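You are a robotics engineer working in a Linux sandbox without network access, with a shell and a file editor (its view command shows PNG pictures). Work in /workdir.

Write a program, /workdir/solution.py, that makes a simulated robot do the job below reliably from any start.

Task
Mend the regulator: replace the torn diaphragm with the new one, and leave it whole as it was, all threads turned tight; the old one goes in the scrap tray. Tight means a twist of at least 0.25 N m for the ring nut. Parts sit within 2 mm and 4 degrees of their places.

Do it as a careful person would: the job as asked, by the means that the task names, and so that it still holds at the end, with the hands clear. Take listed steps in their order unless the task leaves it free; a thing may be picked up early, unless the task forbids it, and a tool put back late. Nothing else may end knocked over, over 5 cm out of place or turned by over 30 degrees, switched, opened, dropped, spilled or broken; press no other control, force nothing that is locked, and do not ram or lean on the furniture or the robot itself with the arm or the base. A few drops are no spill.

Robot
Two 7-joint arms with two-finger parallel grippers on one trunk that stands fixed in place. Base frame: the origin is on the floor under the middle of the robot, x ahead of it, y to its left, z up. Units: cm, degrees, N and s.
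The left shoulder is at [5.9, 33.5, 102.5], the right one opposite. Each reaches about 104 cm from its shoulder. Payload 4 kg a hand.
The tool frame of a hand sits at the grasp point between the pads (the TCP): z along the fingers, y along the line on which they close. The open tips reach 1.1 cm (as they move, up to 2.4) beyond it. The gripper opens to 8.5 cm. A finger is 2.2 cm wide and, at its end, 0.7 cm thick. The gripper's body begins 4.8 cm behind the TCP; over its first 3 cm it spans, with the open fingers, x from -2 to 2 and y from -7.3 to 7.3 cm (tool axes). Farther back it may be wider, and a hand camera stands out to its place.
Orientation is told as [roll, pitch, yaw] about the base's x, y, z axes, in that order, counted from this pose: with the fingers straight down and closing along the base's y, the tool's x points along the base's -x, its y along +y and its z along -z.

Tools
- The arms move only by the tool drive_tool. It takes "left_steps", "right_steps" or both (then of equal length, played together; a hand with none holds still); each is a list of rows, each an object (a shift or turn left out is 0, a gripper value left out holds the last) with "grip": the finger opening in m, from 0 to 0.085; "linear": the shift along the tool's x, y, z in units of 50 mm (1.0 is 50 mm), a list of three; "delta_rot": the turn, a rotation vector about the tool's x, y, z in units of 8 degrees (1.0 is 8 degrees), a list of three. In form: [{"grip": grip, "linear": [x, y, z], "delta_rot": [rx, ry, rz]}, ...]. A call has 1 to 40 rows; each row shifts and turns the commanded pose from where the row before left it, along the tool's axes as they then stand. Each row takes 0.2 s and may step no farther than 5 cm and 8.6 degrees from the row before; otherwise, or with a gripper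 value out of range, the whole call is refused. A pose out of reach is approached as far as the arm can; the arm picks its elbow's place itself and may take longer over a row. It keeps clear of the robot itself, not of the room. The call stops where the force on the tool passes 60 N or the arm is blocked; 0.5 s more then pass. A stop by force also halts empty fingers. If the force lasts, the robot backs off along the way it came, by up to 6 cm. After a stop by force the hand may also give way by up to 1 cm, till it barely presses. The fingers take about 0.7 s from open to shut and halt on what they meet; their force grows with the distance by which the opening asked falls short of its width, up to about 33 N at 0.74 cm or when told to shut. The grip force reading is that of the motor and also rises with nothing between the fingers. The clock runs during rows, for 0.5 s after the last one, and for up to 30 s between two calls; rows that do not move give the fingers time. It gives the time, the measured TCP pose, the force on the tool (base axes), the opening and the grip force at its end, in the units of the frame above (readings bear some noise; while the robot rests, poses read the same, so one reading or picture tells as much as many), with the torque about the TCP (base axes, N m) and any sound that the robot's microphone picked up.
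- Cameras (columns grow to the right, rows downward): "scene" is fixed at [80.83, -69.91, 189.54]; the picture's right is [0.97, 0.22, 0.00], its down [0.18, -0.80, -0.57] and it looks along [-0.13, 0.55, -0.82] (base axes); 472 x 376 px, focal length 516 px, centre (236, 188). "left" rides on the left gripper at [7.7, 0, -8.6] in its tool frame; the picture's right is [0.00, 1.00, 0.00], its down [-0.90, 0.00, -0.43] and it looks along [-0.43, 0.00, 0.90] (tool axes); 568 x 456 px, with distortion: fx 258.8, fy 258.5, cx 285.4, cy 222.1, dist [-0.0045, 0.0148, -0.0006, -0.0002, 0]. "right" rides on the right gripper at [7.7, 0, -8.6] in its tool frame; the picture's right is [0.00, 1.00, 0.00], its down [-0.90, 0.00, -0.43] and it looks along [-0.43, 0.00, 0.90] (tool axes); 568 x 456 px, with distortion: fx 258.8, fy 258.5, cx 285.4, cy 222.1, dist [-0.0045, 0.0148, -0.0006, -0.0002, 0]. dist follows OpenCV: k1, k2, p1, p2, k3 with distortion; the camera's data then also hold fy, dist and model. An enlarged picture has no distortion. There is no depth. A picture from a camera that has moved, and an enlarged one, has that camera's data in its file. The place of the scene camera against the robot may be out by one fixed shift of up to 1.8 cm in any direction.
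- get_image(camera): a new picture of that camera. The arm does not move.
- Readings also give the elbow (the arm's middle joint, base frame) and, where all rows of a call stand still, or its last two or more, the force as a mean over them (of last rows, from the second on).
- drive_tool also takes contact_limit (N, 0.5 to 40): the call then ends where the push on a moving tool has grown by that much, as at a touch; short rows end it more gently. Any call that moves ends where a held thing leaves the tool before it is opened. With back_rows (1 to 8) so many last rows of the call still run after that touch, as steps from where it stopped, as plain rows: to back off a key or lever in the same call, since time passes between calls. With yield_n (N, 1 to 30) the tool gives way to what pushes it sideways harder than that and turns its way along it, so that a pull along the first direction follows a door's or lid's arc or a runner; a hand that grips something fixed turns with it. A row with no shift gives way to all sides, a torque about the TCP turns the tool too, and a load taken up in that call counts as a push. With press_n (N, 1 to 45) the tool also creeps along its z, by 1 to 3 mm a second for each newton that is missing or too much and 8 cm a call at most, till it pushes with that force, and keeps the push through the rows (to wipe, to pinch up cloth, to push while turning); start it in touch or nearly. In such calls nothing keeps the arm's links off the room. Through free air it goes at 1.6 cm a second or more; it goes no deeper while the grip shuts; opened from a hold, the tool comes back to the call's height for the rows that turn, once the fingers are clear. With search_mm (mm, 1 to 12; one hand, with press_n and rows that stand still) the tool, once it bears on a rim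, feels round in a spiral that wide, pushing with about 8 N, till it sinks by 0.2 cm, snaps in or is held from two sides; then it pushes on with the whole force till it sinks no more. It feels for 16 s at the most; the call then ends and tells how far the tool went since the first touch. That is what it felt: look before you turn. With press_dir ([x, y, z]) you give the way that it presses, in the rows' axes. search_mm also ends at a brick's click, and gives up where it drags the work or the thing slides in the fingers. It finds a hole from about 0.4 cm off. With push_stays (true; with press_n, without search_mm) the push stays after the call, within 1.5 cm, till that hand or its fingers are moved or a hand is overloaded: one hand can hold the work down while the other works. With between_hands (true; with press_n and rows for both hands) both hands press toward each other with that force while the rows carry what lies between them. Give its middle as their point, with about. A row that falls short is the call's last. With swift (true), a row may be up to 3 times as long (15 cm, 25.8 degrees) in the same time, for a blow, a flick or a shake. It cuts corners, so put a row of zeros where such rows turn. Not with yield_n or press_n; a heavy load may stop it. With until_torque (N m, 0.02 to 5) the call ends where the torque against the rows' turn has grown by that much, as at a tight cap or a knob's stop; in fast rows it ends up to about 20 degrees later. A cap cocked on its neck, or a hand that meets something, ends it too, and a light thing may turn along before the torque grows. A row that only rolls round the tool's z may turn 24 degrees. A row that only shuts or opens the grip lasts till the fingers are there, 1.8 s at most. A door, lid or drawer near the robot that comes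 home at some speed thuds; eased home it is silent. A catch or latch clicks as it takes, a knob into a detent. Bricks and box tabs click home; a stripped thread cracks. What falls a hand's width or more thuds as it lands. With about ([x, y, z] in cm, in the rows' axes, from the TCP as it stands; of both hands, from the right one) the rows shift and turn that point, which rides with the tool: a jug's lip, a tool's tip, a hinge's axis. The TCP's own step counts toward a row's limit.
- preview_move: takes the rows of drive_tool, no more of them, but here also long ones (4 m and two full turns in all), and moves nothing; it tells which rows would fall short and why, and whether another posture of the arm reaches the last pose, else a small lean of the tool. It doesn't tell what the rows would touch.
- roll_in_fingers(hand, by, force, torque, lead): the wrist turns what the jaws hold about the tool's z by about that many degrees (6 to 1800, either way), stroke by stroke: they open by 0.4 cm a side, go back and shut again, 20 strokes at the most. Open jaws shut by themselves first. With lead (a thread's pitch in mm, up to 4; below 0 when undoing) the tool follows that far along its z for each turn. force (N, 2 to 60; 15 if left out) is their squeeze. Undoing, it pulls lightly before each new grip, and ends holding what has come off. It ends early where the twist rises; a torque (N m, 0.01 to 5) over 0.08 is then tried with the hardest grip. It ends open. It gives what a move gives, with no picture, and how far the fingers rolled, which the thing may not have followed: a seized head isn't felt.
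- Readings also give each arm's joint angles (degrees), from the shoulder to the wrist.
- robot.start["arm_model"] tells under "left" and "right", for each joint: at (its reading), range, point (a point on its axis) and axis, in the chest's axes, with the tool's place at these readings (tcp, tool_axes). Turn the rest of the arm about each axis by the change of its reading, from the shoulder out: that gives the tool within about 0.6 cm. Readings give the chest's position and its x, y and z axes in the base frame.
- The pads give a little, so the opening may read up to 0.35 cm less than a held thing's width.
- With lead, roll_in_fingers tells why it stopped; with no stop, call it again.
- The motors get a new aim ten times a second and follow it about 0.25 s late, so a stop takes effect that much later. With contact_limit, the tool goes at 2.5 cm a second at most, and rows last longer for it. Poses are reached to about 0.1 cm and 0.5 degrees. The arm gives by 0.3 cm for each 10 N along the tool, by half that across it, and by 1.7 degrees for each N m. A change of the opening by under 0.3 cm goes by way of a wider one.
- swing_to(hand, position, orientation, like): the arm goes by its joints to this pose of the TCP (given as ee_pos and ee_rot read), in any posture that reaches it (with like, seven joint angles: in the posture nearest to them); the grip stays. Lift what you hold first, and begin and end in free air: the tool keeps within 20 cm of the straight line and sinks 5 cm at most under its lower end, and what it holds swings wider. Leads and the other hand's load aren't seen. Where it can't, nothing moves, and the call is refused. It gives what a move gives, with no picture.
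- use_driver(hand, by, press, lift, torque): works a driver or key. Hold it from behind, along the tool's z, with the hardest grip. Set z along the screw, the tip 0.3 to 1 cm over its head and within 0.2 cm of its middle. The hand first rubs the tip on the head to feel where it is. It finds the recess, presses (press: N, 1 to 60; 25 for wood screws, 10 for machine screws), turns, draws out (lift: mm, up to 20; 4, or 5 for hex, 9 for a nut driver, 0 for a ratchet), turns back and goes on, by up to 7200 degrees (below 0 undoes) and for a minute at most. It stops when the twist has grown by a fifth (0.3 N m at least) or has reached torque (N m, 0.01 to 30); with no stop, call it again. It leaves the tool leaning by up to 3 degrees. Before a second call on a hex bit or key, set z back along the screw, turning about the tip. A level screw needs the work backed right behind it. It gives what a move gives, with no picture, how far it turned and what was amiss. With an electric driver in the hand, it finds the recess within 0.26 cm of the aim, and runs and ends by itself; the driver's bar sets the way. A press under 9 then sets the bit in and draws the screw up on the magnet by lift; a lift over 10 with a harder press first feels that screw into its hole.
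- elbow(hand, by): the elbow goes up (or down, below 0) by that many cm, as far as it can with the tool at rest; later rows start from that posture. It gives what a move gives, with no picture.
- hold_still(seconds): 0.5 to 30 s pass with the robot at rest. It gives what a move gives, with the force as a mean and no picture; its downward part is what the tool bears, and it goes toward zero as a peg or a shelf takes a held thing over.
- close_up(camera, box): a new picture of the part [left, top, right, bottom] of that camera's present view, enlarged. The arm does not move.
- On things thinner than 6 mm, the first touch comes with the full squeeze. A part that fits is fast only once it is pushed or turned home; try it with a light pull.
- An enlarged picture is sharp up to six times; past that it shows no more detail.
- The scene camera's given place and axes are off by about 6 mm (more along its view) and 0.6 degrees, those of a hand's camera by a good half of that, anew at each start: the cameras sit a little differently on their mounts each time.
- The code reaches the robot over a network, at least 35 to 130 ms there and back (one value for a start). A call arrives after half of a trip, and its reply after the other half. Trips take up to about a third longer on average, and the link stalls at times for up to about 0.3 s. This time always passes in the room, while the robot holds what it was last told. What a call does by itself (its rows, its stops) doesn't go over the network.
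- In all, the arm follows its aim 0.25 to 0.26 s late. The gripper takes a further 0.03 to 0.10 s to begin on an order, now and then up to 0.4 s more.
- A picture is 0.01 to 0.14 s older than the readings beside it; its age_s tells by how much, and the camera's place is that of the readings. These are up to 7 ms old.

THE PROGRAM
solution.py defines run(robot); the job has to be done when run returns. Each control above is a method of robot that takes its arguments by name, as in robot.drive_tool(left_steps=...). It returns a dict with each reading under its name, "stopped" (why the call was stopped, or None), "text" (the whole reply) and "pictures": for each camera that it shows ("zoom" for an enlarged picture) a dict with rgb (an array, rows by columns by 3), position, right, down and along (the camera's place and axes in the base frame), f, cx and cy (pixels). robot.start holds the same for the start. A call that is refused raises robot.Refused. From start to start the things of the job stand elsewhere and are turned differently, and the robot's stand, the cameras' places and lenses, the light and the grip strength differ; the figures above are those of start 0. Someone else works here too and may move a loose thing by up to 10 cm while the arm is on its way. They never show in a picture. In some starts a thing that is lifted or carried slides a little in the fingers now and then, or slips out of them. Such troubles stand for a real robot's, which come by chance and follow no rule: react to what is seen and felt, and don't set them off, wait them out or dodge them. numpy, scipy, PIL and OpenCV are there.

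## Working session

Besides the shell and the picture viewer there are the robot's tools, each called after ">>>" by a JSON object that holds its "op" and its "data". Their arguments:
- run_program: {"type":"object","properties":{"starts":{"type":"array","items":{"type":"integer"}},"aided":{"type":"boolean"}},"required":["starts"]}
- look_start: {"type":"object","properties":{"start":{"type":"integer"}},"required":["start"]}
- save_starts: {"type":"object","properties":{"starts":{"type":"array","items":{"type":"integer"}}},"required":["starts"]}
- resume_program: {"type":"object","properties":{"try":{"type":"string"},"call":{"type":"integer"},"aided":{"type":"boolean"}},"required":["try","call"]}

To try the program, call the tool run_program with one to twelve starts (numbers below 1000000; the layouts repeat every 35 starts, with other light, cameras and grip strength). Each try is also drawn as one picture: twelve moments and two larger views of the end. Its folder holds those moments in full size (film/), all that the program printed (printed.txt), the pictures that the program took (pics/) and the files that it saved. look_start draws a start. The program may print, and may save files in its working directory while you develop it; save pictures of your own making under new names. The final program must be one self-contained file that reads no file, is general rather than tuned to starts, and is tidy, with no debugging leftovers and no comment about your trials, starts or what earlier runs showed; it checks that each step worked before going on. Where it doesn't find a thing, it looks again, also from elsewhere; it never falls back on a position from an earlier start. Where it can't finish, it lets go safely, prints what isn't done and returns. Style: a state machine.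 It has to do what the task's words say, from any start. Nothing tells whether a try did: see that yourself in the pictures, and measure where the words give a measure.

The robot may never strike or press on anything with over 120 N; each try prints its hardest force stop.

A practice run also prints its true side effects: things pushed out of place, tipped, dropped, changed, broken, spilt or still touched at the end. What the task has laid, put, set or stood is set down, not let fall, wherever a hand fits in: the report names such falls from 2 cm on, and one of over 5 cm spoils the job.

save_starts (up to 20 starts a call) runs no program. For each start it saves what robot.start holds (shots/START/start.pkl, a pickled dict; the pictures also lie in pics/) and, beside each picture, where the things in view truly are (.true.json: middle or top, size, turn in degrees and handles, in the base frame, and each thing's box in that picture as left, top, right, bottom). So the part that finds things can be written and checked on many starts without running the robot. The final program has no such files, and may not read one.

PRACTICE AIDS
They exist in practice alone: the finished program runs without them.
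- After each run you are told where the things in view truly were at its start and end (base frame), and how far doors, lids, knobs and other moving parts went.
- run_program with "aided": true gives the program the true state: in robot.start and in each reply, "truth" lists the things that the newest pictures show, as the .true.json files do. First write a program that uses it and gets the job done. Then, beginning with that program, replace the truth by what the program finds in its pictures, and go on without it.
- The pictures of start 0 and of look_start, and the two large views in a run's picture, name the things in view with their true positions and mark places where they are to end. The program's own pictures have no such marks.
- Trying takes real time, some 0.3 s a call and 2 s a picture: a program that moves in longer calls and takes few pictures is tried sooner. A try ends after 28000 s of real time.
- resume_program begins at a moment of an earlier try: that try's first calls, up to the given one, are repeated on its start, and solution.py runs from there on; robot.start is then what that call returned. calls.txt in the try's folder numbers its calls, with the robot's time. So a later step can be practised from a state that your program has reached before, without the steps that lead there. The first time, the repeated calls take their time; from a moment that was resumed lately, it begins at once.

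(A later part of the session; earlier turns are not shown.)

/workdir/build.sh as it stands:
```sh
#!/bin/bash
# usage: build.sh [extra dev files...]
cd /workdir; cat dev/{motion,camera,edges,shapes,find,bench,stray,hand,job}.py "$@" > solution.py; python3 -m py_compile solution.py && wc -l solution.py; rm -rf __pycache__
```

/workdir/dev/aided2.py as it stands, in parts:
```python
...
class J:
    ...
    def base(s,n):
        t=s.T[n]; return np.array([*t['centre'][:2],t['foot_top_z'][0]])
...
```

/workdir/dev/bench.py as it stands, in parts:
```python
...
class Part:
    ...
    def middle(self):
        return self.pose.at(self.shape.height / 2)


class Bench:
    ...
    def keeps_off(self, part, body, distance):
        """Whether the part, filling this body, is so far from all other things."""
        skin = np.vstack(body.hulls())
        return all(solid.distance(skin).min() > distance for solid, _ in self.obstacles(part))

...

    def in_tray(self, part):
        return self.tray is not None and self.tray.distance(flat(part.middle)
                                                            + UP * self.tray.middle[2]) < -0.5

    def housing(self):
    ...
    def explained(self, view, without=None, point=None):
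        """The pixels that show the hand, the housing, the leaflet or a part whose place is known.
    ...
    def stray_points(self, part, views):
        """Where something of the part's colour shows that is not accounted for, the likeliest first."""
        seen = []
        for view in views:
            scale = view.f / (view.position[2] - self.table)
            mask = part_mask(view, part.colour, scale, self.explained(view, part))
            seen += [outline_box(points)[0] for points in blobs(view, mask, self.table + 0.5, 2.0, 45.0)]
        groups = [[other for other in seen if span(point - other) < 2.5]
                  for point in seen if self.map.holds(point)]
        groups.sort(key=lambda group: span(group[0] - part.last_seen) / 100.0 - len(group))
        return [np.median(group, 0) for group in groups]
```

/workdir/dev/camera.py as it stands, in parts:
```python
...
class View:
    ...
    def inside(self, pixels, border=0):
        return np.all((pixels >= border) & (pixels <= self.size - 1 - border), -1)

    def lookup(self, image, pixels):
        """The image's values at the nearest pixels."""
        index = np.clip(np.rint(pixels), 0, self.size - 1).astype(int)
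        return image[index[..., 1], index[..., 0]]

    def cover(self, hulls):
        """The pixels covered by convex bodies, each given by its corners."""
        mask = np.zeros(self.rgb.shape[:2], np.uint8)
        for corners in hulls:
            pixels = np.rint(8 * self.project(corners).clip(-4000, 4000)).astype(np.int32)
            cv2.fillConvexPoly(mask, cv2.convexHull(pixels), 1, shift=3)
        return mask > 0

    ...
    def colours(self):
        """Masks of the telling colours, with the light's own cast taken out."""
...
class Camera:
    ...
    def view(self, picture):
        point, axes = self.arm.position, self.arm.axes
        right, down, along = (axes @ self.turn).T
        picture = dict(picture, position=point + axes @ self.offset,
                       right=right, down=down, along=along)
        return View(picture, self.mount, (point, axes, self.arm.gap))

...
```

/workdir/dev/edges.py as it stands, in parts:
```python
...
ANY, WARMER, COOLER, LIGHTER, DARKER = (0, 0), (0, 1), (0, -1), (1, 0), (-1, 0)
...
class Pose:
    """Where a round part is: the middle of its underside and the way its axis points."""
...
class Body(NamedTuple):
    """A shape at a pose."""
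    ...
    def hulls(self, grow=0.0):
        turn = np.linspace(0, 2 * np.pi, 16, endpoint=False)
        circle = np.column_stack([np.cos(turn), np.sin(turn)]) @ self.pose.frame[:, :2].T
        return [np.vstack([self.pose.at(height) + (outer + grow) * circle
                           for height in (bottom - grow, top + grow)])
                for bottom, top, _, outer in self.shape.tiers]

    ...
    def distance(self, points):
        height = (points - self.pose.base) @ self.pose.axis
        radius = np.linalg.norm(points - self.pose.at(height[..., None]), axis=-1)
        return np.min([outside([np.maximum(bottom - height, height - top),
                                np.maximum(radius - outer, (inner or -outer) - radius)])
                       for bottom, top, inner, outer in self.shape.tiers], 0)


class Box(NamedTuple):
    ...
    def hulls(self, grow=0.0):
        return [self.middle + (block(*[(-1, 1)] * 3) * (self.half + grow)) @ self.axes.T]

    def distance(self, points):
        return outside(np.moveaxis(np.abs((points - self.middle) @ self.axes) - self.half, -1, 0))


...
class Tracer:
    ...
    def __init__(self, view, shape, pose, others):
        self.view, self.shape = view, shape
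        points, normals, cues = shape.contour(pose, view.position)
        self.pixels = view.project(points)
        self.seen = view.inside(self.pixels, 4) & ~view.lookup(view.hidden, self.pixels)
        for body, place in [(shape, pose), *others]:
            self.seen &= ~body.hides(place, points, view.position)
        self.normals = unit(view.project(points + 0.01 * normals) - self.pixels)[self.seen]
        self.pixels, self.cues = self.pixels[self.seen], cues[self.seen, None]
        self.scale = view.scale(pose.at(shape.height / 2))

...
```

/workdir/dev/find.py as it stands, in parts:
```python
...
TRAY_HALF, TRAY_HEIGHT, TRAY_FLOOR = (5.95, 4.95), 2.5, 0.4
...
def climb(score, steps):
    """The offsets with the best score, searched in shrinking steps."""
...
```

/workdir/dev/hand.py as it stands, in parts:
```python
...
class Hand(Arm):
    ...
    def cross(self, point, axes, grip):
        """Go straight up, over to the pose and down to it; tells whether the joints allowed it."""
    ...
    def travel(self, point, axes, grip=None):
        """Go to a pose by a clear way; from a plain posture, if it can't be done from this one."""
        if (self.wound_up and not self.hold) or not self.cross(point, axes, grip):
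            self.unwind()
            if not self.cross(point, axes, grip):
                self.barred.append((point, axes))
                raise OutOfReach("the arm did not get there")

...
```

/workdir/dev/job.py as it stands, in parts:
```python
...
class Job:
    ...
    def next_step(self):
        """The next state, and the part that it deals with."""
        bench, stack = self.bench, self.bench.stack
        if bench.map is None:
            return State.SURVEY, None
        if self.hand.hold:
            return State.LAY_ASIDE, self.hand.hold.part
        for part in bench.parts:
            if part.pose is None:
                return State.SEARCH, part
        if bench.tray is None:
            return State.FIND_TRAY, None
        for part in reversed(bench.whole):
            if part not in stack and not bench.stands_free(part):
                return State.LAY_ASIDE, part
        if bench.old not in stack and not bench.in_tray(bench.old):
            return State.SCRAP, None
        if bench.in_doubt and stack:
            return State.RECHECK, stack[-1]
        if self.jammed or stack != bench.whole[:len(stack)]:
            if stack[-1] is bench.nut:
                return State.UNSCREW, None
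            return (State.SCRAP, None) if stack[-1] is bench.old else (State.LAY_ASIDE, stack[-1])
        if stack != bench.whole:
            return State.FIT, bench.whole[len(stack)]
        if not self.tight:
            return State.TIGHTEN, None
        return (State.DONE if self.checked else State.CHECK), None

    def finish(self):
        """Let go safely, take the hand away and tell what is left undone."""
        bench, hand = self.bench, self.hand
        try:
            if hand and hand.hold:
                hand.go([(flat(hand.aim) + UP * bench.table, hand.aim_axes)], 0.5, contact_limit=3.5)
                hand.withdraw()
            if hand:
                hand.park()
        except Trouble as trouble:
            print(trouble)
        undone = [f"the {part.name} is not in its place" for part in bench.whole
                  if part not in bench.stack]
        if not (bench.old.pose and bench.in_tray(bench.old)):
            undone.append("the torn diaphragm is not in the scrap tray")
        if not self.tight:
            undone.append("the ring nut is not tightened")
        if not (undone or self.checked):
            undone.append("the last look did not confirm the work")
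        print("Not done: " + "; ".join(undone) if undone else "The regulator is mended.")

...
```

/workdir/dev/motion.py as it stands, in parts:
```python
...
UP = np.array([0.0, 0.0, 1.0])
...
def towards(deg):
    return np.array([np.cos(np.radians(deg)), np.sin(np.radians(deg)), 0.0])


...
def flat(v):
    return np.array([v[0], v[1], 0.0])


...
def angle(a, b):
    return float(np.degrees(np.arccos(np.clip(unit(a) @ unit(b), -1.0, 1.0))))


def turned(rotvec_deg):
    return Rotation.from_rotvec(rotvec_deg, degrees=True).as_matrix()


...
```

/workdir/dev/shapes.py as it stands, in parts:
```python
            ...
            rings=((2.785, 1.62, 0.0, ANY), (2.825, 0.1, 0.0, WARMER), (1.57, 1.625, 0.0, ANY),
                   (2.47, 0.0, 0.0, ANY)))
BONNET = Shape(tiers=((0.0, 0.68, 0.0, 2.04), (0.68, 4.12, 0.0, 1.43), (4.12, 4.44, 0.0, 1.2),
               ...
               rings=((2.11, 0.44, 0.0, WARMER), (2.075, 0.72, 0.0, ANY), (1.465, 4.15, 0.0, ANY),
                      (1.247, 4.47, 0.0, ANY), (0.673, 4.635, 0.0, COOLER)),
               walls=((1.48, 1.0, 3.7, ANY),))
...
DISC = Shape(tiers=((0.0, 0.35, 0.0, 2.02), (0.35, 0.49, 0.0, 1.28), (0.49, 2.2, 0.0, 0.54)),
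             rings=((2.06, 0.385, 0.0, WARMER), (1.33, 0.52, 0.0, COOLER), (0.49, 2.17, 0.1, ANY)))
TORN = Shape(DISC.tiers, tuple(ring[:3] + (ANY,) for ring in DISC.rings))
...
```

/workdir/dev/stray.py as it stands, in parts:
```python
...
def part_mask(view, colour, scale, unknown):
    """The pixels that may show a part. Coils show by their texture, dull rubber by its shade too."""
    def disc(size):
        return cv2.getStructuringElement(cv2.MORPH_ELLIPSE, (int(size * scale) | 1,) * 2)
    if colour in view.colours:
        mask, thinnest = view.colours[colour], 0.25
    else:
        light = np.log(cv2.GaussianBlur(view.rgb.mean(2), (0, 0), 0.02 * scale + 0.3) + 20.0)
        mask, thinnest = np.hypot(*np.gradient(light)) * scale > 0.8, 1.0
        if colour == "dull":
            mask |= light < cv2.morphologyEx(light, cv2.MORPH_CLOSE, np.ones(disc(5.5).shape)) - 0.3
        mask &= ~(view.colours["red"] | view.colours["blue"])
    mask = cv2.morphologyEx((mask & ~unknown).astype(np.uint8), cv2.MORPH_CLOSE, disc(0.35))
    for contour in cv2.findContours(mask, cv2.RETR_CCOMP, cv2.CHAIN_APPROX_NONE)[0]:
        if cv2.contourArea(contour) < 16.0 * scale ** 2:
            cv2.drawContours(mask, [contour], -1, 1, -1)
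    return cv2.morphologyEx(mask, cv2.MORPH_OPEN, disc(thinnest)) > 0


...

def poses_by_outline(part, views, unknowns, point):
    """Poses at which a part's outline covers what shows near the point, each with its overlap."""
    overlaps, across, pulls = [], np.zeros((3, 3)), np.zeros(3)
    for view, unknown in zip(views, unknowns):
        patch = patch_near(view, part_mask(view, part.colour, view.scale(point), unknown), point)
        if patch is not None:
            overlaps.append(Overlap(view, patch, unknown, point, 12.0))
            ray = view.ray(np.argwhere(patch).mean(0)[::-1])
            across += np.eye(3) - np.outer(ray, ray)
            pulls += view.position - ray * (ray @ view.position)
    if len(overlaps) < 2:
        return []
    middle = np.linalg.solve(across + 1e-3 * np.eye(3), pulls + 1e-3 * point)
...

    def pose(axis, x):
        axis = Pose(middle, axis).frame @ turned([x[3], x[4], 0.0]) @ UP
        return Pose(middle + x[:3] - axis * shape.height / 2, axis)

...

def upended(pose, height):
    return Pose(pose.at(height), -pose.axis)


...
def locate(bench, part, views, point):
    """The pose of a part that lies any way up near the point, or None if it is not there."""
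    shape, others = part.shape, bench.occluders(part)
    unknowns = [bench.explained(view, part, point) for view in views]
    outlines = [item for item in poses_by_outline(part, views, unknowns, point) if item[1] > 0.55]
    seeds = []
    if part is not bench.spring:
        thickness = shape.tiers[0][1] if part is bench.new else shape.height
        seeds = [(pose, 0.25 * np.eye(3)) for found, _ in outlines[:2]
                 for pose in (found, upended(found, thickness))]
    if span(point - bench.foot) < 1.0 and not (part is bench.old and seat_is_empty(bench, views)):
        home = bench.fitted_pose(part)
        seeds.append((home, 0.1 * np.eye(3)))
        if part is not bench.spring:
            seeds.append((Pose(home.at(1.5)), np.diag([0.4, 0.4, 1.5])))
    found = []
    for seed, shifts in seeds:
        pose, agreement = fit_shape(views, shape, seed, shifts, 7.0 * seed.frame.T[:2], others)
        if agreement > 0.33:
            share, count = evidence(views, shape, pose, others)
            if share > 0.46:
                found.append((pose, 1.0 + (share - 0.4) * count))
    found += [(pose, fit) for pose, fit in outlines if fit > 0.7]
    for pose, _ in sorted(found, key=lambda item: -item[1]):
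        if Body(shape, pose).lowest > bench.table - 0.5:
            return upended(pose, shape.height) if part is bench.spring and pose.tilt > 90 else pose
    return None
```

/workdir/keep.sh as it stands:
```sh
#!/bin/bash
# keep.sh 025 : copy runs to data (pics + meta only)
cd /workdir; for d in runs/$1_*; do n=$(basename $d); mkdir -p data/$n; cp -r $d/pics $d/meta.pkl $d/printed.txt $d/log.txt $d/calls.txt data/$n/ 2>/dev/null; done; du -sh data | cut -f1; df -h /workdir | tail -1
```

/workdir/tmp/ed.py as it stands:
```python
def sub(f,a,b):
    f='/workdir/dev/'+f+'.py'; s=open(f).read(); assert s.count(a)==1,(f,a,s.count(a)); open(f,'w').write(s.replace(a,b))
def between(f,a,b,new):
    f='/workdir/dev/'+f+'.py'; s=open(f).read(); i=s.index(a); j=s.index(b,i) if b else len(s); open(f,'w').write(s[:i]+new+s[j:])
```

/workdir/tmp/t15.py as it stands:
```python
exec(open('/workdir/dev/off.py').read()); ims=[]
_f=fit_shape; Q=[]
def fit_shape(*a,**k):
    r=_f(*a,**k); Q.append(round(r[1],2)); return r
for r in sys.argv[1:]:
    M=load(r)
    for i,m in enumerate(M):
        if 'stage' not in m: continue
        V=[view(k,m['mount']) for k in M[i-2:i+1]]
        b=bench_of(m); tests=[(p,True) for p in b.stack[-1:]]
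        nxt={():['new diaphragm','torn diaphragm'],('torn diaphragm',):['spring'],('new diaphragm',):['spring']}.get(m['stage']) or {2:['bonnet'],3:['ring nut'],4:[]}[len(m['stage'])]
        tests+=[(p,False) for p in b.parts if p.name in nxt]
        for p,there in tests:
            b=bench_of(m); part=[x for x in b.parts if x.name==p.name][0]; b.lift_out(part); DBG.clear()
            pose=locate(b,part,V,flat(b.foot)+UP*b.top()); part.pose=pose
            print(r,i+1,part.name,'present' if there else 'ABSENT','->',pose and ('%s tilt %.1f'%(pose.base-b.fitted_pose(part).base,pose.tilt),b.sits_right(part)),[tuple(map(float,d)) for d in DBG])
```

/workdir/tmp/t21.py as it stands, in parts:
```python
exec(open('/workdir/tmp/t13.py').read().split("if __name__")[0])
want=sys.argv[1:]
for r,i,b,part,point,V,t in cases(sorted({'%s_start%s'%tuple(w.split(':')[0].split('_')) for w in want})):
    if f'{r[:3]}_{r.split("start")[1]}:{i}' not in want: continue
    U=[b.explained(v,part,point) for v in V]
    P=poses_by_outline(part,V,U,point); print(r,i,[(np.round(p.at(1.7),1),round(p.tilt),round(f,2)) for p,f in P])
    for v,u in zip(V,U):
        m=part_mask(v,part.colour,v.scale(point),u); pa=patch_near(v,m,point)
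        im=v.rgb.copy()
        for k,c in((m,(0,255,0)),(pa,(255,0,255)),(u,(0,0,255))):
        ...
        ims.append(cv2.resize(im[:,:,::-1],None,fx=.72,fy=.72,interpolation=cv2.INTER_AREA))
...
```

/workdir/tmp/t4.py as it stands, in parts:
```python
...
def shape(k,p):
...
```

View /workdir/tmp/a.png

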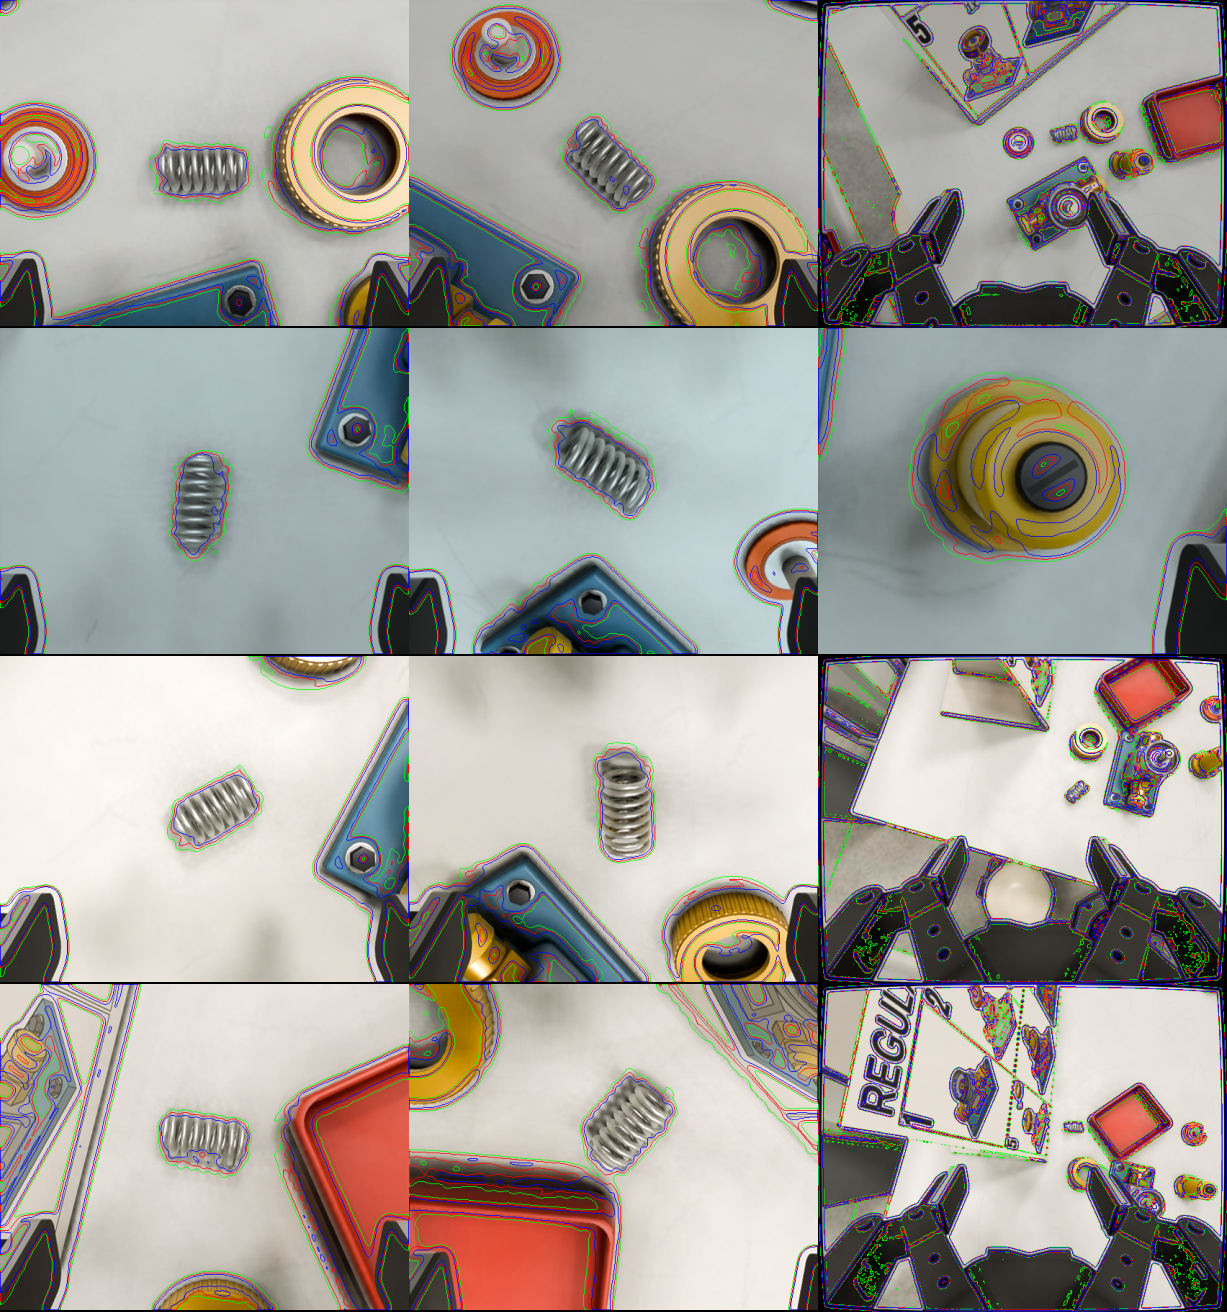

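```bash
cd /workdir; export OMP_NUM_THREADS=1; cat > tmp/e.py <<'E'
from ed import *
between('stray','''    if colour in view.colours:''','''    mask = cv2.morphologyEx((mask & ~unknown)''','''
    def blur(image, size):
        return cv2.GaussianBlur(image, (0, 0), size * scale + 0.3)
    light, thinnest = np.log(view.rgb.mean(2) + 20.0), 1.0
    if colour in view.colours:
        mask, thinnest = view.colours[colour], 0.25
    elif colour == "coiled":
        mask = blur(np.abs(blur(light, 0.03) - blur(light, 0.11)), 0.11) > 0.035
    else:
        light = blur(light, 0.02)
        mask = ((np.hypot(*np.gradient(light)) * scale > 0.8)
                | (light < cv2.morphologyEx(light, cv2.MORPH_CLOSE, np.ones(disc(5.5).shape)) - 0.3))
    mask = mask & ~(view.colours["red"] | view.colours["blue"]) if thinnest == 1.0 else mask
''')
sub('stray','''    mask = mask & ~(view.colours["red"] | view.colours["blue"]) if thinnest == 1.0 else mask
''','''    if colour not in view.colours:
        unknown = unknown | view.colours["red"] | view.colours["blue"]
''')
sub('stray','def poses_by_outline(part, views, unknowns, point):','def poses_by_outline(bench, part, views, point):')
sub('stray','''    for view, unknown in zip(views, unknowns):
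''','''    for view in views:
        unknown = bench.explained(view, part, point)
''')
between('stray','''    def pose(axis, x):''','''def upended''','''    def cover(pose):
        corners = np.vstack(Body(shape, pose).hulls(0.06))
        return np.mean([overlap([corners]) for overlap in overlaps])

    def free(axis, x):
        axis = Pose(middle, axis).frame @ turned([x[3], x[4], 0.0]) @ UP
        return Pose(middle + x[:3] - axis * shape.height / 2, axis)

    def resting(axis, x):
        pose = free(turned(UP * x[2]) @ axis, [x[0], x[1], 0.0, 0.0, 0.0])
        pose.base[2] += bench.level_under(middle) - Body(part.shape, pose).lowest
        return pose

    def best(pose, tilts, steps, count):
        axes = [turned(tilt * towards(turn)) @ UP
                for tilt in tilts for turn in range(0, 360 if tilt % 180 else 1, 45)]
        for axis in sorted(axes, key=lambda axis: -cover(pose(axis, np.zeros(5))))[:count]:
            x, fit = climb(lambda x, axis=axis: cover(pose(axis, x)), steps)
            yield pose(axis, x), fit
    found = list(best(free, (0, 40, 90, 135, 180), [0.4, 0.4, 0.6, 12.0, 12.0], 3))
    found += [(pose, fit + 0.05) for tilts, count in (([0], 1), ([part.lying_tilt], 2))
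              for pose, fit in best(resting, tilts, [0.4, 0.4, 15.0], count)
              if bench.keeps_off(part, Body(part.shape, pose), -0.2)]
    return sorted(found, key=lambda item: -item[1])


''')
sub('stray','''    unknowns = [bench.explained(view, part, point) for view in views]
    outlines = [item for item in poses_by_outline(part, views, unknowns, point) if item[1] > 0.55]
''','''    outlines = [item for item in poses_by_outline(bench, part, views, point) if item[1] > 0.55]
''')
sub('stray','''        seeds = [(pose, 0.25 * np.eye(3)) for found, _ in outlines[:2]
                 for pose in (found, upended(found, thickness))]
''','''        for pose in [pose for found, _ in outlines[:4] for pose in (found, upended(found, thickness))]:
            if all(angle(pose.axis, other.axis) > 10.0 for other, _ in seeds):
                seeds.append((pose, 0.25 * np.eye(3)))
''')
sub('bench','''    def in_tray(self, part):
        return self.tray is not None and self.tray.distance(flat(part.middle)
                                                            + UP * self.tray.middle[2]) < -0.5
''','''    def over_tray(self, point):
        return bool(self.tray) and self.tray.distance(flat(point) + UP * self.tray.middle[2]) < -0.5

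    def level_under(self, point):
        return self.table + TRAY_FLOOR * self.over_tray(point)
''')
sub('job','not bench.in_tray(bench.old):','not bench.over_tray(bench.old.middle):')
sub('job','bench.old.pose and bench.in_tray(bench.old)','bench.old.pose and bench.over_tray(bench.old.middle)')
sub('hand','''        if (self.wound_up and not self.hold) or not self.cross(point, axes, grip):''','''        needless = self.wound_up and not self.hold and angle(axes[:, 2], -UP) < 45.0
        if needless or not self.cross(point, axes, grip):''')
sub('hand','needless = self','awkward = self');sub('hand','if needless or','if awkward or')
E
cd tmp && python3 e.py; cd ..; sed -i 's/poses_by_outline(part,V,U,point)/poses_by_outline(b,part,V,point)/' tmp/t21.py; SHOW="031_0:19 032_15:19 032_0:24 032_0:51" python3 tmp/t13.py
```

```text
025_start1 33 ring nut [52.43 30.91 74.74] tilt 1 | true ([52.4, 30.9, 74.8], 0) 1.9s []
026_start6 18 ring nut [68.48  9.33 75.14] tilt 169 | true ([68.5, 9.3, 75.2], 171) 2.9s []
026_start6 24 ring nut [70.84 11.16 76.69] tilt 91 | true ([70.7, 11.3, 76.9], 90) 1.8s []
028_start17 37 new diaphragm [ 70.41 -21.15  75.03] tilt 0 | true ([70.4, -21.1, 75.1], 0) 1.3s []
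028_start2 24 new diaphragm [ 67.39 -20.6   75.14] tilt 0 | true ([67.4, -20.6, 75.1], 0) 1.2s []
029_start2 39 new diaphragm [ 62.79 -13.28  75.09] tilt 0 | true ([62.8, -13.3, 75.1], 0) 1.3s []
029_start5 71 bonnet [73.18 19.66 76.25] tilt 1 | true ([73.1, 19.6, 76.4], 0) 1.6s []
030_start15 47 spring [68.89 57.23 75.72] tilt 0 | true ([69.0, 57.3, 75.7], 0) 0.7s []
031_start0 19 bonnet [ 65.12 -10.81  76.12] tilt 100 | true ([65.2, -10.7, 75.8], 100) 2.7s []
032_start0 19 bonnet [ 65.55 -10.42  76.07] tilt 100 | true ([65.9, -10.1, 75.7], 100) 2.7s []
032_start0 24 bonnet [65.1  -9.79 76.04] tilt 100 | true ([65.5, -10.1, 75.8], 100) 2.3s []
032_start0 30 spring [66.85 -0.29 74.89] tilt 90 | true ([67.0, -0.1, 75.0], 90) 0.7s []
032_start0 45 spring [55.46 10.13 74.89] tilt 90 | true ([55.5, 10.1, 75.0], 90) 0.7s []
032_start0 51 torn diaphragm [ 59.12 -14.26  75.68] tilt 130 | true None 2.2s []
032_start0 56 torn diaphragm [ 57.31 -13.32  75.81] tilt 131 | true None 1.9s []
032_start0 62 torn diaphragm [ 72.95 -19.56  75.28] tilt 1 | true None 2.0s []
032_start15 19 bonnet [46.17 52.83 76.08] tilt 100 | true ([46.4, 53.1, 75.8], 100) 2.4s []
032_start15 25 bonnet [56.48 33.21 76.41] tilt 1 | true ([56.5, 33.2, 76.4], 0) 1.5s []
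032_start15 30 spring [45.73 52.79 74.93] tilt 90 | true ([45.8, 52.9, 75.0], 90) 0.7s []
032_start15 35 spring [63.13 56.74 74.93] tilt 90 | true ([63.2, 56.8, 75.0], 90) 0.7s []
032_start15 40 spring None | true ([63.2, 56.8, 75.0], 90) 1.3s []
032_start15 47 spring None | true ([63.2, 56.8, 75.0], 90) 0.9s []
032_start15 58 spring [63.09 56.82 74.94] tilt 90 | true ([63.2, 56.8, 75.0], 90) 0.7s []
032_start15 63 spring None | true ([63.2, 56.8, 75.0], 90) 0.9s []
032_start15 70 spring None | true None 0.8s []
032_start15 81 spring [63.07 56.79 74.93] tilt 90 | true ([63.2, 56.8, 75.0], 90) 0.7s []
032_start15 86 spring None | true ([63.2, 56.8, 75.0], 90) 0.7s []
```

View /workdir/tmp/a.png

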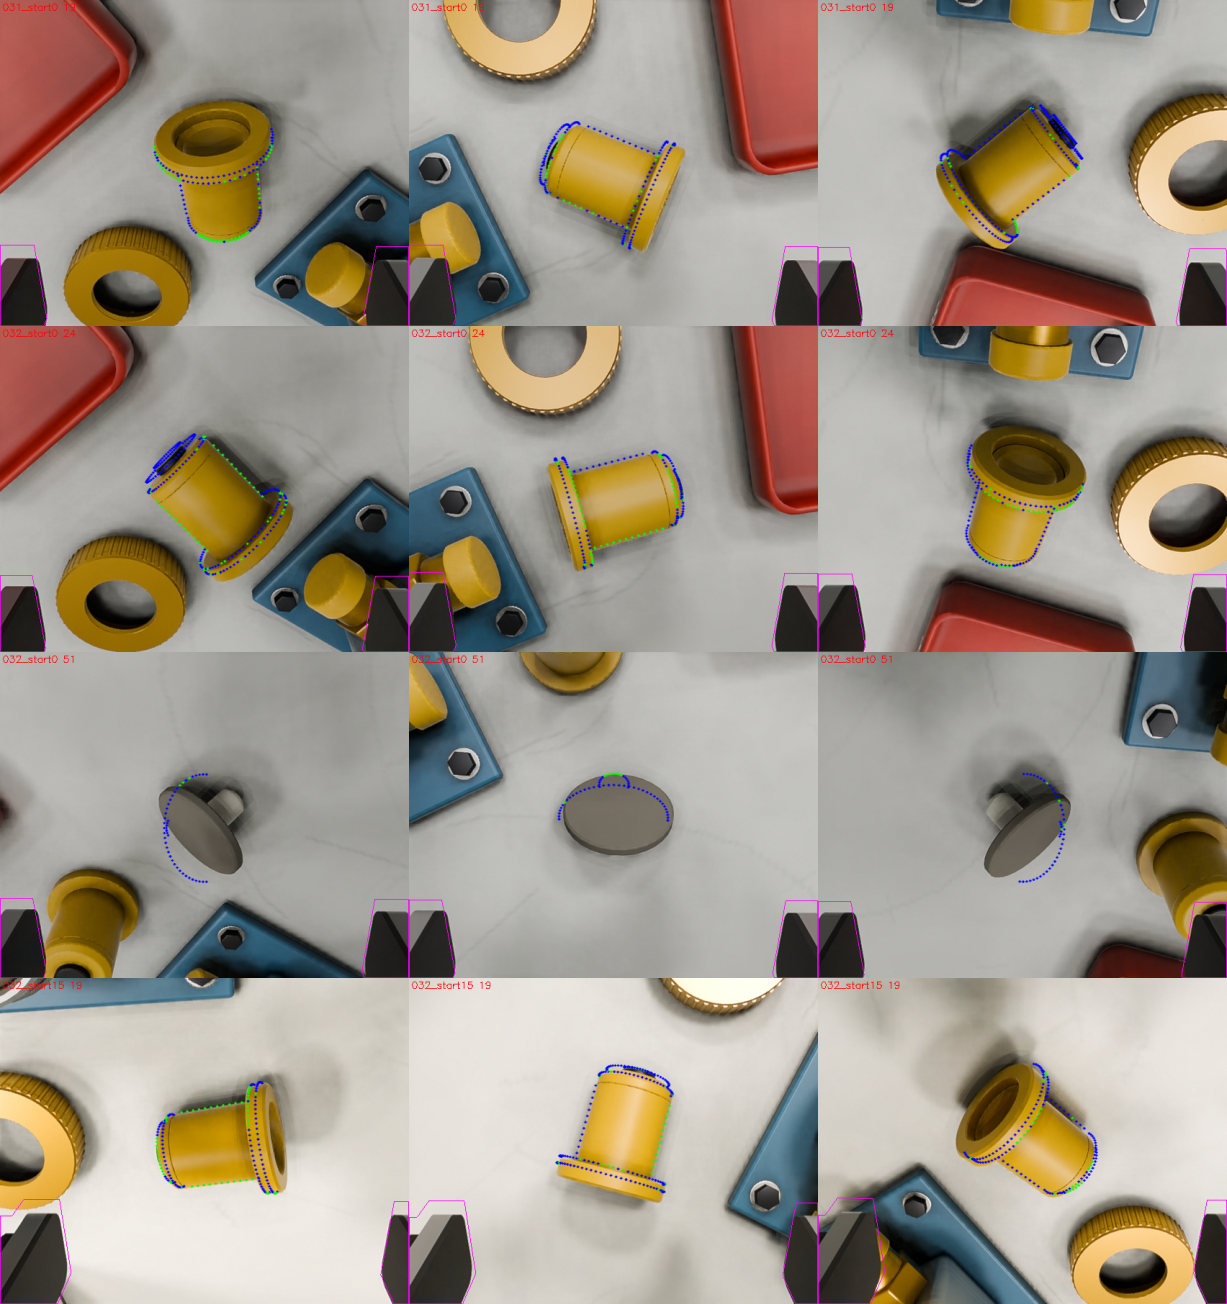

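```bash
cd /workdir; export OMP_NUM_THREADS=1; cat > tmp/e.py <<'E'
from ed import *
sub('edges','''        self.seen = view.inside(self.pixels, 4) & ~view.lookup(view.hidden, self.pixels)
''','''        self.seen = view.inside(self.pixels, 4) & ~view.lookup(view.hidden, self.pixels)
        if (view.position - pose.base) @ pose.axis > 0:  # the underside's edges don't show
            self.seen &= (points - pose.base) @ pose.axis > 0.0
''')
sub('shapes','(2.47, 0.0, 0.0, ANY)','(2.47, -0.01, 0.0, ANY)')
sub('shapes','''(0.673, 4.635, 0.0, COOLER)),''','''(0.673, 4.635, 0.0, COOLER),
                      (2.09, -0.01, 0.0, ANY), (1.3, -0.01, 0.0, ANY)),''')
sub('shapes','''(0.49, 2.17, 0.1, ANY)))''','''(0.49, 2.17, 0.1, ANY),
                    (2.06, -0.01, 0.0, WARMER)))''')
sub('stray','([part.lying_tilt], 2))','([part.lying_tilt], 4))')
sub('stray','outlines[:4] for','outlines[:6] for')
E
cd tmp && python3 e.py; cd ..;  SHOW="031_0:19 032_0:56 032_0:24 032_0:51" python3 tmp/t13.py | grep -v "spring None"
```

```text
025_start1 33 ring nut [52.43 30.91 74.74] tilt 1 | true ([52.4, 30.9, 74.8], 0) 2.8s []
026_start6 18 ring nut [68.48  9.33 75.14] tilt 169 | true ([68.5, 9.3, 75.2], 171) 4.0s []
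026_start6 24 ring nut [70.82 11.14 76.67] tilt 91 | true ([70.7, 11.3, 76.9], 90) 1.8s []
028_start17 37 new diaphragm [ 70.41 -21.15  75.03] tilt 0 | true ([70.4, -21.1, 75.1], 0) 1.9s []
028_start2 24 new diaphragm [ 67.39 -20.6   75.14] tilt 0 | true ([67.4, -20.6, 75.1], 0) 2.1s []
029_start2 39 new diaphragm [ 62.79 -13.28  75.09] tilt 0 | true ([62.8, -13.3, 75.1], 0) 2.0s []
029_start5 71 bonnet [73.18 19.66 76.25] tilt 1 | true ([73.1, 19.6, 76.4], 0) 3.8s []
030_start15 47 spring [68.89 57.23 75.72] tilt 0 | true ([69.0, 57.3, 75.7], 0) 0.8s []
031_start0 19 bonnet [ 65.12 -10.81  76.12] tilt 100 | true ([65.2, -10.7, 75.8], 100) 4.8s []
032_start0 19 bonnet [ 65.51 -10.47  76.14] tilt 100 | true ([65.9, -10.1, 75.7], 100) 5.0s []
032_start0 24 bonnet [65.1  -9.79 76.04] tilt 100 | true ([65.5, -10.1, 75.8], 100) 3.7s []
032_start0 30 spring [66.85 -0.29 74.89] tilt 90 | true ([67.0, -0.1, 75.0], 90) 0.8s []
032_start0 45 spring [55.46 10.13 74.89] tilt 90 | true ([55.5, 10.1, 75.0], 90) 0.8s []
032_start0 51 torn diaphragm [ 59.29 -14.26  75.8 ] tilt 129 | true None 3.1s []
032_start0 56 torn diaphragm [ 57.24 -13.27  75.81] tilt 129 | true None 2.7s []
032_start0 62 torn diaphragm [ 72.95 -19.56  75.28] tilt 1 | true None 3.8s []
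032_start15 19 bonnet [46.17 52.83 76.08] tilt 100 | true ([46.4, 53.1, 75.8], 100) 3.0s []
032_start15 25 bonnet [56.48 33.21 76.41] tilt 1 | true ([56.5, 33.2, 76.4], 0) 2.8s []
032_start15 30 spring [45.73 52.79 74.93] tilt 90 | true ([45.8, 52.9, 75.0], 90) 0.8s []
032_start15 35 spring [63.13 56.74 74.93] tilt 90 | true ([63.2, 56.8, 75.0], 90) 0.8s []
032_start15 58 spring [63.09 56.82 74.94] tilt 90 | true ([63.2, 56.8, 75.0], 90) 0.8s []
032_start15 81 spring [63.07 56.79 74.93] tilt 90 | true ([63.2, 56.8, 75.0], 90) 0.8s []
```

View /workdir/tmp/a.png

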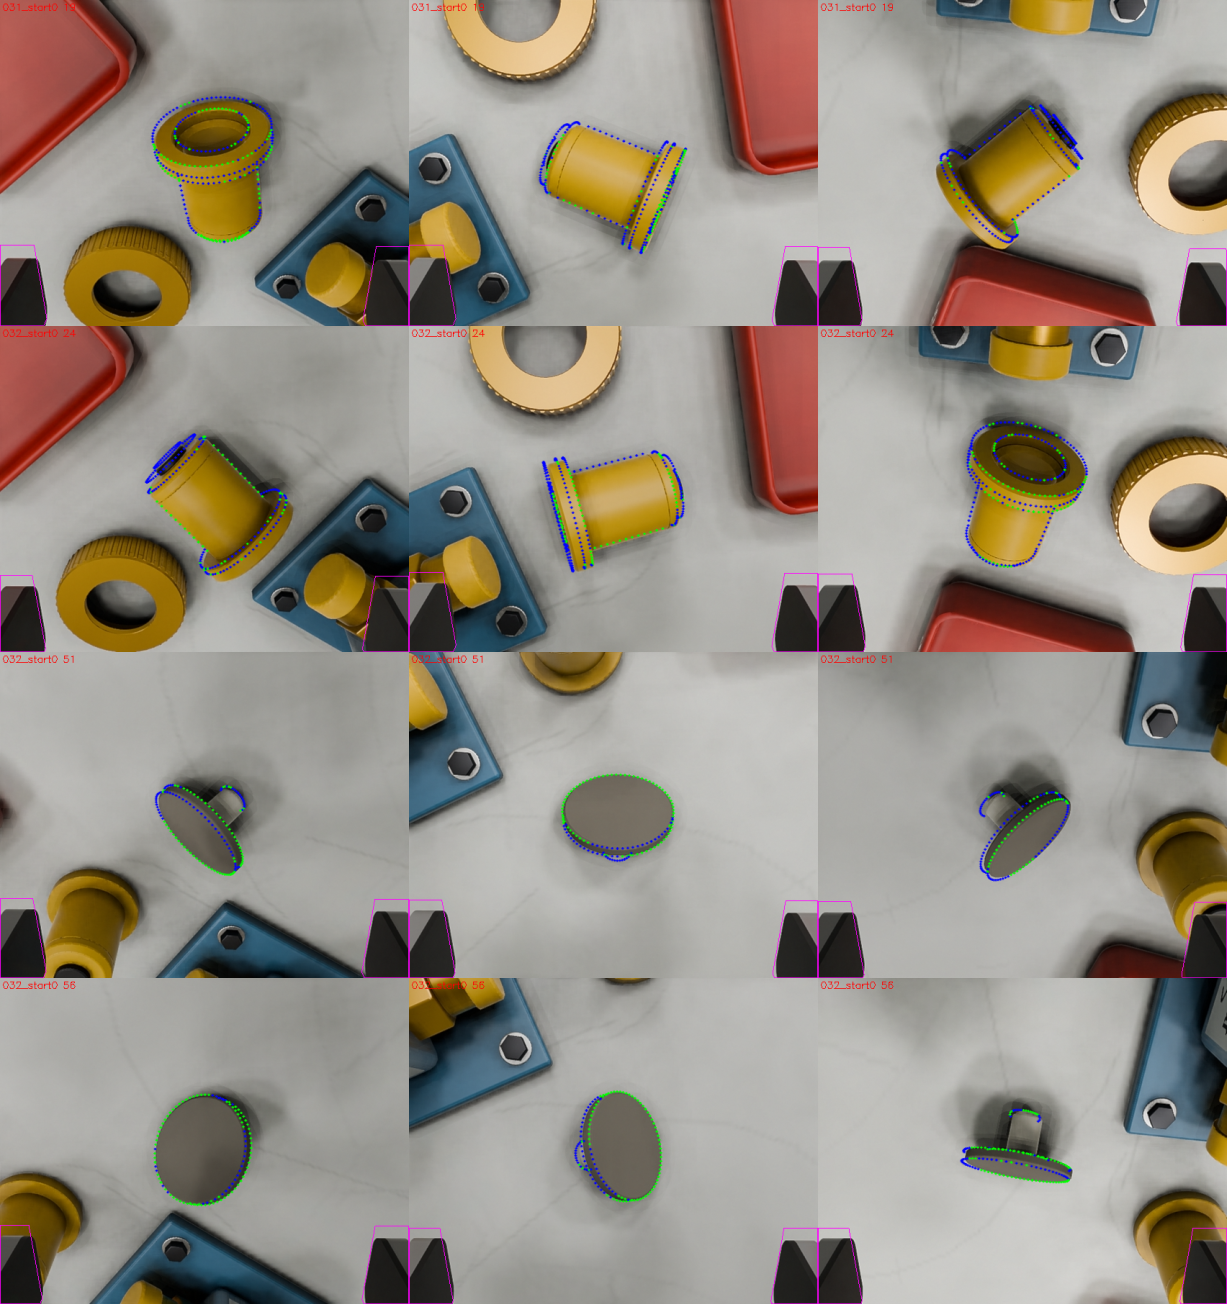

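```bash
cd /workdir; export OMP_NUM_THREADS=1; python3 tmp/t15.py 029_start2 029_start5 | cut -c1-150; cat > tmp/plan.py <<'E'

PLAN={'ring nut':[('tilt',100)],'bonnet':[('off',1.8)],'spring':[('off',2.0)],'torn diaphragm':[('off',1.5)],'new diaphragm':[('tilt',90)]}; STOP=True
E
./build.sh tmp/plan.py dev/probe.py dev/tumble.py; python3 -c "import solution"
```

```text
2178 solution.pyTraceback (most recent call last):
  File "/workdir/tmp/t15.py", line 14, in <module>
    b=bench_of(m); part=[x for x in b.parts if x.name==p.name][0]; b.lift_out(part); DBG.clear()
                                                                                     ^^^
NameError: name 'DBG' is not defined
```

>>> {"op": "run_program", "data": {"starts": [17,1], "aided": true}}

```text
start 17: the program ran to its end; ended at 236 s after 132 calls; force stops 0; side effects: none; picture: runs/033_start17/film.png
truly, at the start (base frame, cm): diaphragm middle [75.7, -22.9, 75.1], turned -90.0 degrees; bonnet middle [64.3, 5.0, 82.3], turned -45.0 degrees; ring nut middle [64.3, 5.0, 80.2], turned -45.0 degrees; scrap tray top [83.1, -13.8, 74.4], turned -69.0 degrees
truly, at the end (base frame, cm): diaphragm middle [75.7, -22.9, 75.1], turned -90.0 degrees; spring middle [64.4, 5.1, 81.8], turned -45.0 degrees; bonnet middle [63.2, -7.2, 76.4], turned 18.0 degrees; ring nut middle [57.3, 15.0, 74.8], turned 144.0 degrees; torn diaphragm middle [64.4, 5.0, 80.7], turned -45.0 degrees; scrap tray top [83.1, -13.8, 74.4], turned -69.0 degrees; scrap tray middle [83.1, -13.8, 75.2], turned -69.0 degrees; regulator leaflet middle [93.1, 6.5, 87.3], turned -40.0 degrees
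SEARCH: swing_to was refused: it found no way there; nothing moved
SEARCH: swing_to was refused: it found no way there; nothing moved
SEARCH: swing_to was refused: it found no way there; nothing moved
Not done: the new diaphragm is not in its place; the bonnet is not in its place; the ring nut is not in its place; the torn diaphragm is not in the scrap tray; the ring nut is not tightened

start 1: the program ran to its end; ended at 624 s after 336 calls; force stops 0; side effects: none; picture: runs/033_start1/film.png
truly, at the start (base frame, cm): diaphragm middle [61.1, 32.2, 75.1], turned -88.0 degrees; bonnet middle [47.0, 44.0, 82.3], turned 0.0 degrees; ring nut middle [47.0, 44.0, 80.2], turned 0.0 degrees; scrap tray top [70.6, 49.5, 74.4], turned 21.0 degrees; regulator leaflet middle [62.0, 72.3, 87.3], turned 14.0 degrees; scrap tray middle [70.6, 49.5, 75.2], turned 21.0 degrees
truly, at the end (base frame, cm): diaphragm middle [61.1, 32.2, 75.1], turned -88.0 degrees; spring middle [47.8, 45.3, 82.1], turned 9.0 degrees; bonnet middle [57.0, 51.0, 76.4], turned 4.0 degrees; ring nut middle [50.1, 53.0, 74.8], turned -173.0 degrees; torn diaphragm middle [47.0, 44.0, 80.7], turned 0.0 degrees; scrap tray top [70.6, 49.5, 74.4], turned 21.0 degrees
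truly, parts that move: brown kit box inner wall turns from 90 (shut) to 0 (open) degrees: 0 at the start, 0 to 0 on the way, 0 at the end; brown kit box wall top turns from 90 (shut) to 0 (open) degrees: -0 at the start, -0 to -0 on the way, -0 at the end; brown kit box right front ear turns from 90 (shut) to 0 (open) degrees: -0 at the start, -0 to -0 on the way, -0 at the end; brown kit box front wall turns from 90 (shut) to 0 (open) degrees: -0 at the start, -0 to -0 on the way, -0 at the end
SEARCH: the spring is nowhere to be seen
SEARCH: the spring is nowhere to be seen
SEARCH: the spring is nowhere to be seen
Not done: the new diaphragm is not in its place; the spring is not in its place; the bonnet is not in its place; the ring nut is not in its place; the torn diaphragm is not in the scrap tray; the ring nut is not tightened
```

```bash
cd /workdir; ./keep.sh 033 >/dev/null; grep -v "fit#" runs/033_start17/log.txt; echo; grep -v "fit#" runs/033_start1/log.txt; tail -12 runs/033_start17/calls.txt; sed -i 's/; DBG.clear()//; s/,\[tuple(map(float,d)) for d in DBG\]//' tmp/t15.py; cat tmp/t15.py
```

```text
0 SURVEY 
42 UNSCREW 
134 LAY_ASIDE ring nut
  SABOTAGE ring nut tilt 100
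  (sabotage) there is no way to set the ring nut down
134 LAY_ASIDE ring nut
    drop left [57.36 14.97 74.  ] slant -0 lean 0 twist -76
    lower -0.01
150 LAY_ASIDE bonnet
  SABOTAGE bonnet off 1.8
    drop left [61.36 -5.03 74.  ] slant 0 lean 0 twist 4
   ! 163.0 ['heard: thud']
  (sabotage) the bonnet is not in the fingers
169 SEARCH bonnet
  LOCATE#17 bonnet at [64.36  4.97 83.5 ] -> (array([62.35, -9.51, 75.24]), 'tilt 100') true ([62.3, -9.0, 75.8], 100) 4.2s
  LOCATE#20 bonnet at [62.35 -9.51 75.24] -> (array([62.26, -9.03, 75.72]), 'tilt 100') true ([62.3, -9.0, 75.8], 100) 4.7s
202 LAY_ASIDE bonnet
    drop left [63.36 -7.03 74.  ] slant 80 lean 65 twist 69
    lower 0.03
226 SEARCH bonnet
   ! 228.2 ['left hand out of reach, approached as far as the arm can: row 7 (row 7: the arm would meet the other arm; shor']
   ! 229.0 ['left hand out of reach, approached as far as the arm can: row 1 (row 1: the arm would meet the other arm; shor']
   ! 230.1 ['right hand out of reach, approached as far as the arm can: row 2 (row 2: the arm would meet the other arm; sho']
SEARCH: swing_to was refused: it found no way there; nothing moved
231 SEARCH bonnet
   ! 231.8 ['right hand out of reach, approached as far as the arm can: row 1 (row 1: the arm would meet the other arm; sho']
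SEARCH: swing_to was refused: it found no way there; nothing moved
233 SEARCH bonnet
   ! 233.6 ['right hand out of reach, approached as far as the arm can: row 1 (row 1: the arm would meet the other arm; sho']
SEARCH: swing_to was refused: it found no way there; nothing moved
234 SEARCH bonnet
Not done: the new diaphragm is not in its place; the bonnet is not in its place; the ring nut is not in its place; the torn diaphragm is not in the scrap tray; the ring nut is not tightened
cpu 17

0 SURVEY 
44 UNSCREW 
133 LAY_ASIDE ring nut
  SABOTAGE ring nut tilt 100
  (sabotage) there is no way to set the ring nut down
133 LAY_ASIDE ring nut
    drop left [50.03 53.   73.99] slant 0 lean 0 twist -79
    lower 0.75
149 LAY_ASIDE bonnet
  SABOTAGE bonnet off 1.8
    drop left [57.03 51.   73.99] slant -0 lean 0 twist -4
   ! 161.6 ['stopped in row 6 (left hand): the held thing left the tool; the commanded pose is now the measured one']
  (sabotage) the bonnet is not in the fingers
166 SEARCH bonnet
  LOCATE#17 bonnet at [47.03 44.   83.49] -> (array([47.  , 43.96, 82.2 ]), 'tilt 0') true ([47.0, 44.0, 82.3], 0) 2.2s
180 LAY_ASIDE bonnet
    drop left [57.03 51.   73.99] slant 0 lean 0 twist -4
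    lower -0.05
205 LAY_ASIDE spring
  SABOTAGE spring off 2.0
    drop left [45.03 51.   73.99] slant -0 lean 0 twist -10
  (sabotage) the spring is not in the fingers
224 SEARCH spring
  LOCATE#21 spring at [47.03 44.   81.69] -> None true ([46.6, 45.4, 82.0], 20) 0.8s
  LOCATE#26 spring at [46.86 50.34 74.49] -> None true ([47.8, 45.3, 82.1], 38) 0.9s
  LOCATE#41 spring at [43.02 49.89 74.49] -> None true ([47.8, 45.3, 82.1], 38) 1.2s
  LOCATE#44 spring at [36.   53.62 74.49] -> None true ([47.8, 45.3, 82.1], 38) 0.4s
SEARCH: the spring is nowhere to be seen
361 SEARCH spring
  LOCATE#47 spring at [47.03 44.   81.69] -> None true ([47.8, 45.3, 82.1], 38) 0.6s
  LOCATE#64 spring at [42.72 49.85 74.49] -> None true ([47.8, 45.3, 82.1], 38) 1.0s
  LOCATE#67 spring at [35.84 53.53 74.49] -> None true ([47.8, 45.3, 82.1], 38) 0.4s
SEARCH: the spring is nowhere to be seen
477 SEARCH spring
  LOCATE#70 spring at [47.03 44.   81.69] -> None true ([47.8, 45.3, 82.1], 38) 0.7s
  LOCATE#87 spring at [42.85 50.02 74.49] -> None true ([47.8, 45.3, 82.1], 38) 1.2s
  LOCATE#90 spring at [36.   53.72 74.49] -> None true ([47.8, 45.3, 82.1], 38) 0.5s
SEARCH: the spring is nowhere to be seen
620 SEARCH spring
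Not done: the new diaphragm is not in its place; the spring is not in its place; the bonnet is not in its place; the ring nut is not in its place; the torn diaphragm is not in the scrap tray; the ring nut is not tightened
cpu 30
118 224.7 s drive_tool
119 226.1 s drive_tool
120 228.2 s drive_tool
121 229.0 s drive_tool
122 230.1 s drive_tool
123 230.9 s drive_tool
124 231.8 s drive_tool
125 232.7 s drive_tool
126 233.6 s drive_tool
127 234.4 s drive_tool
128 235.4 s drive_tool
129 236.4 s drive_tool
exec(open('/workdir/dev/off.py').read()); ims=[]
_f=fit_shape; Q=[]
def fit_shape(*a,**k):
    r=_f(*a,**k); Q.append(round(r[1],2)); return r
for r in sys.argv[1:]:
    M=load(r)
    for i,m in enumerate(M):
        if 'stage' not in m: continue
        V=[view(k,m['mount']) for k in M[i-2:i+1]]
        b=bench_of(m); tests=[(p,True) for p in b.stack[-1:]]
        nxt={():['new diaphragm','torn diaphragm'],('torn diaphragm',):['spring'],('new diaphragm',):['spring']}.get(m['stage']) or {2:['bonnet'],3:['ring nut'],4:[]}[len(m['stage'])]
        tests+=[(p,False) for p in b.parts if p.name in nxt]
        for p,there in tests:
            b=bench_of(m); part=[x for x in b.parts if x.name==p.name][0]; b.lift_out(part)
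            pose=locate(b,part,V,flat(b.foot)+UP*b.top()); part.pose=pose
            print(r,i+1,part.name,'present' if there else 'ABSENT','->',pose and ('%s tilt %.1f'%(pose.base-b.fitted_pose(part).base,pose.tilt),b.sits_right(part)))
```

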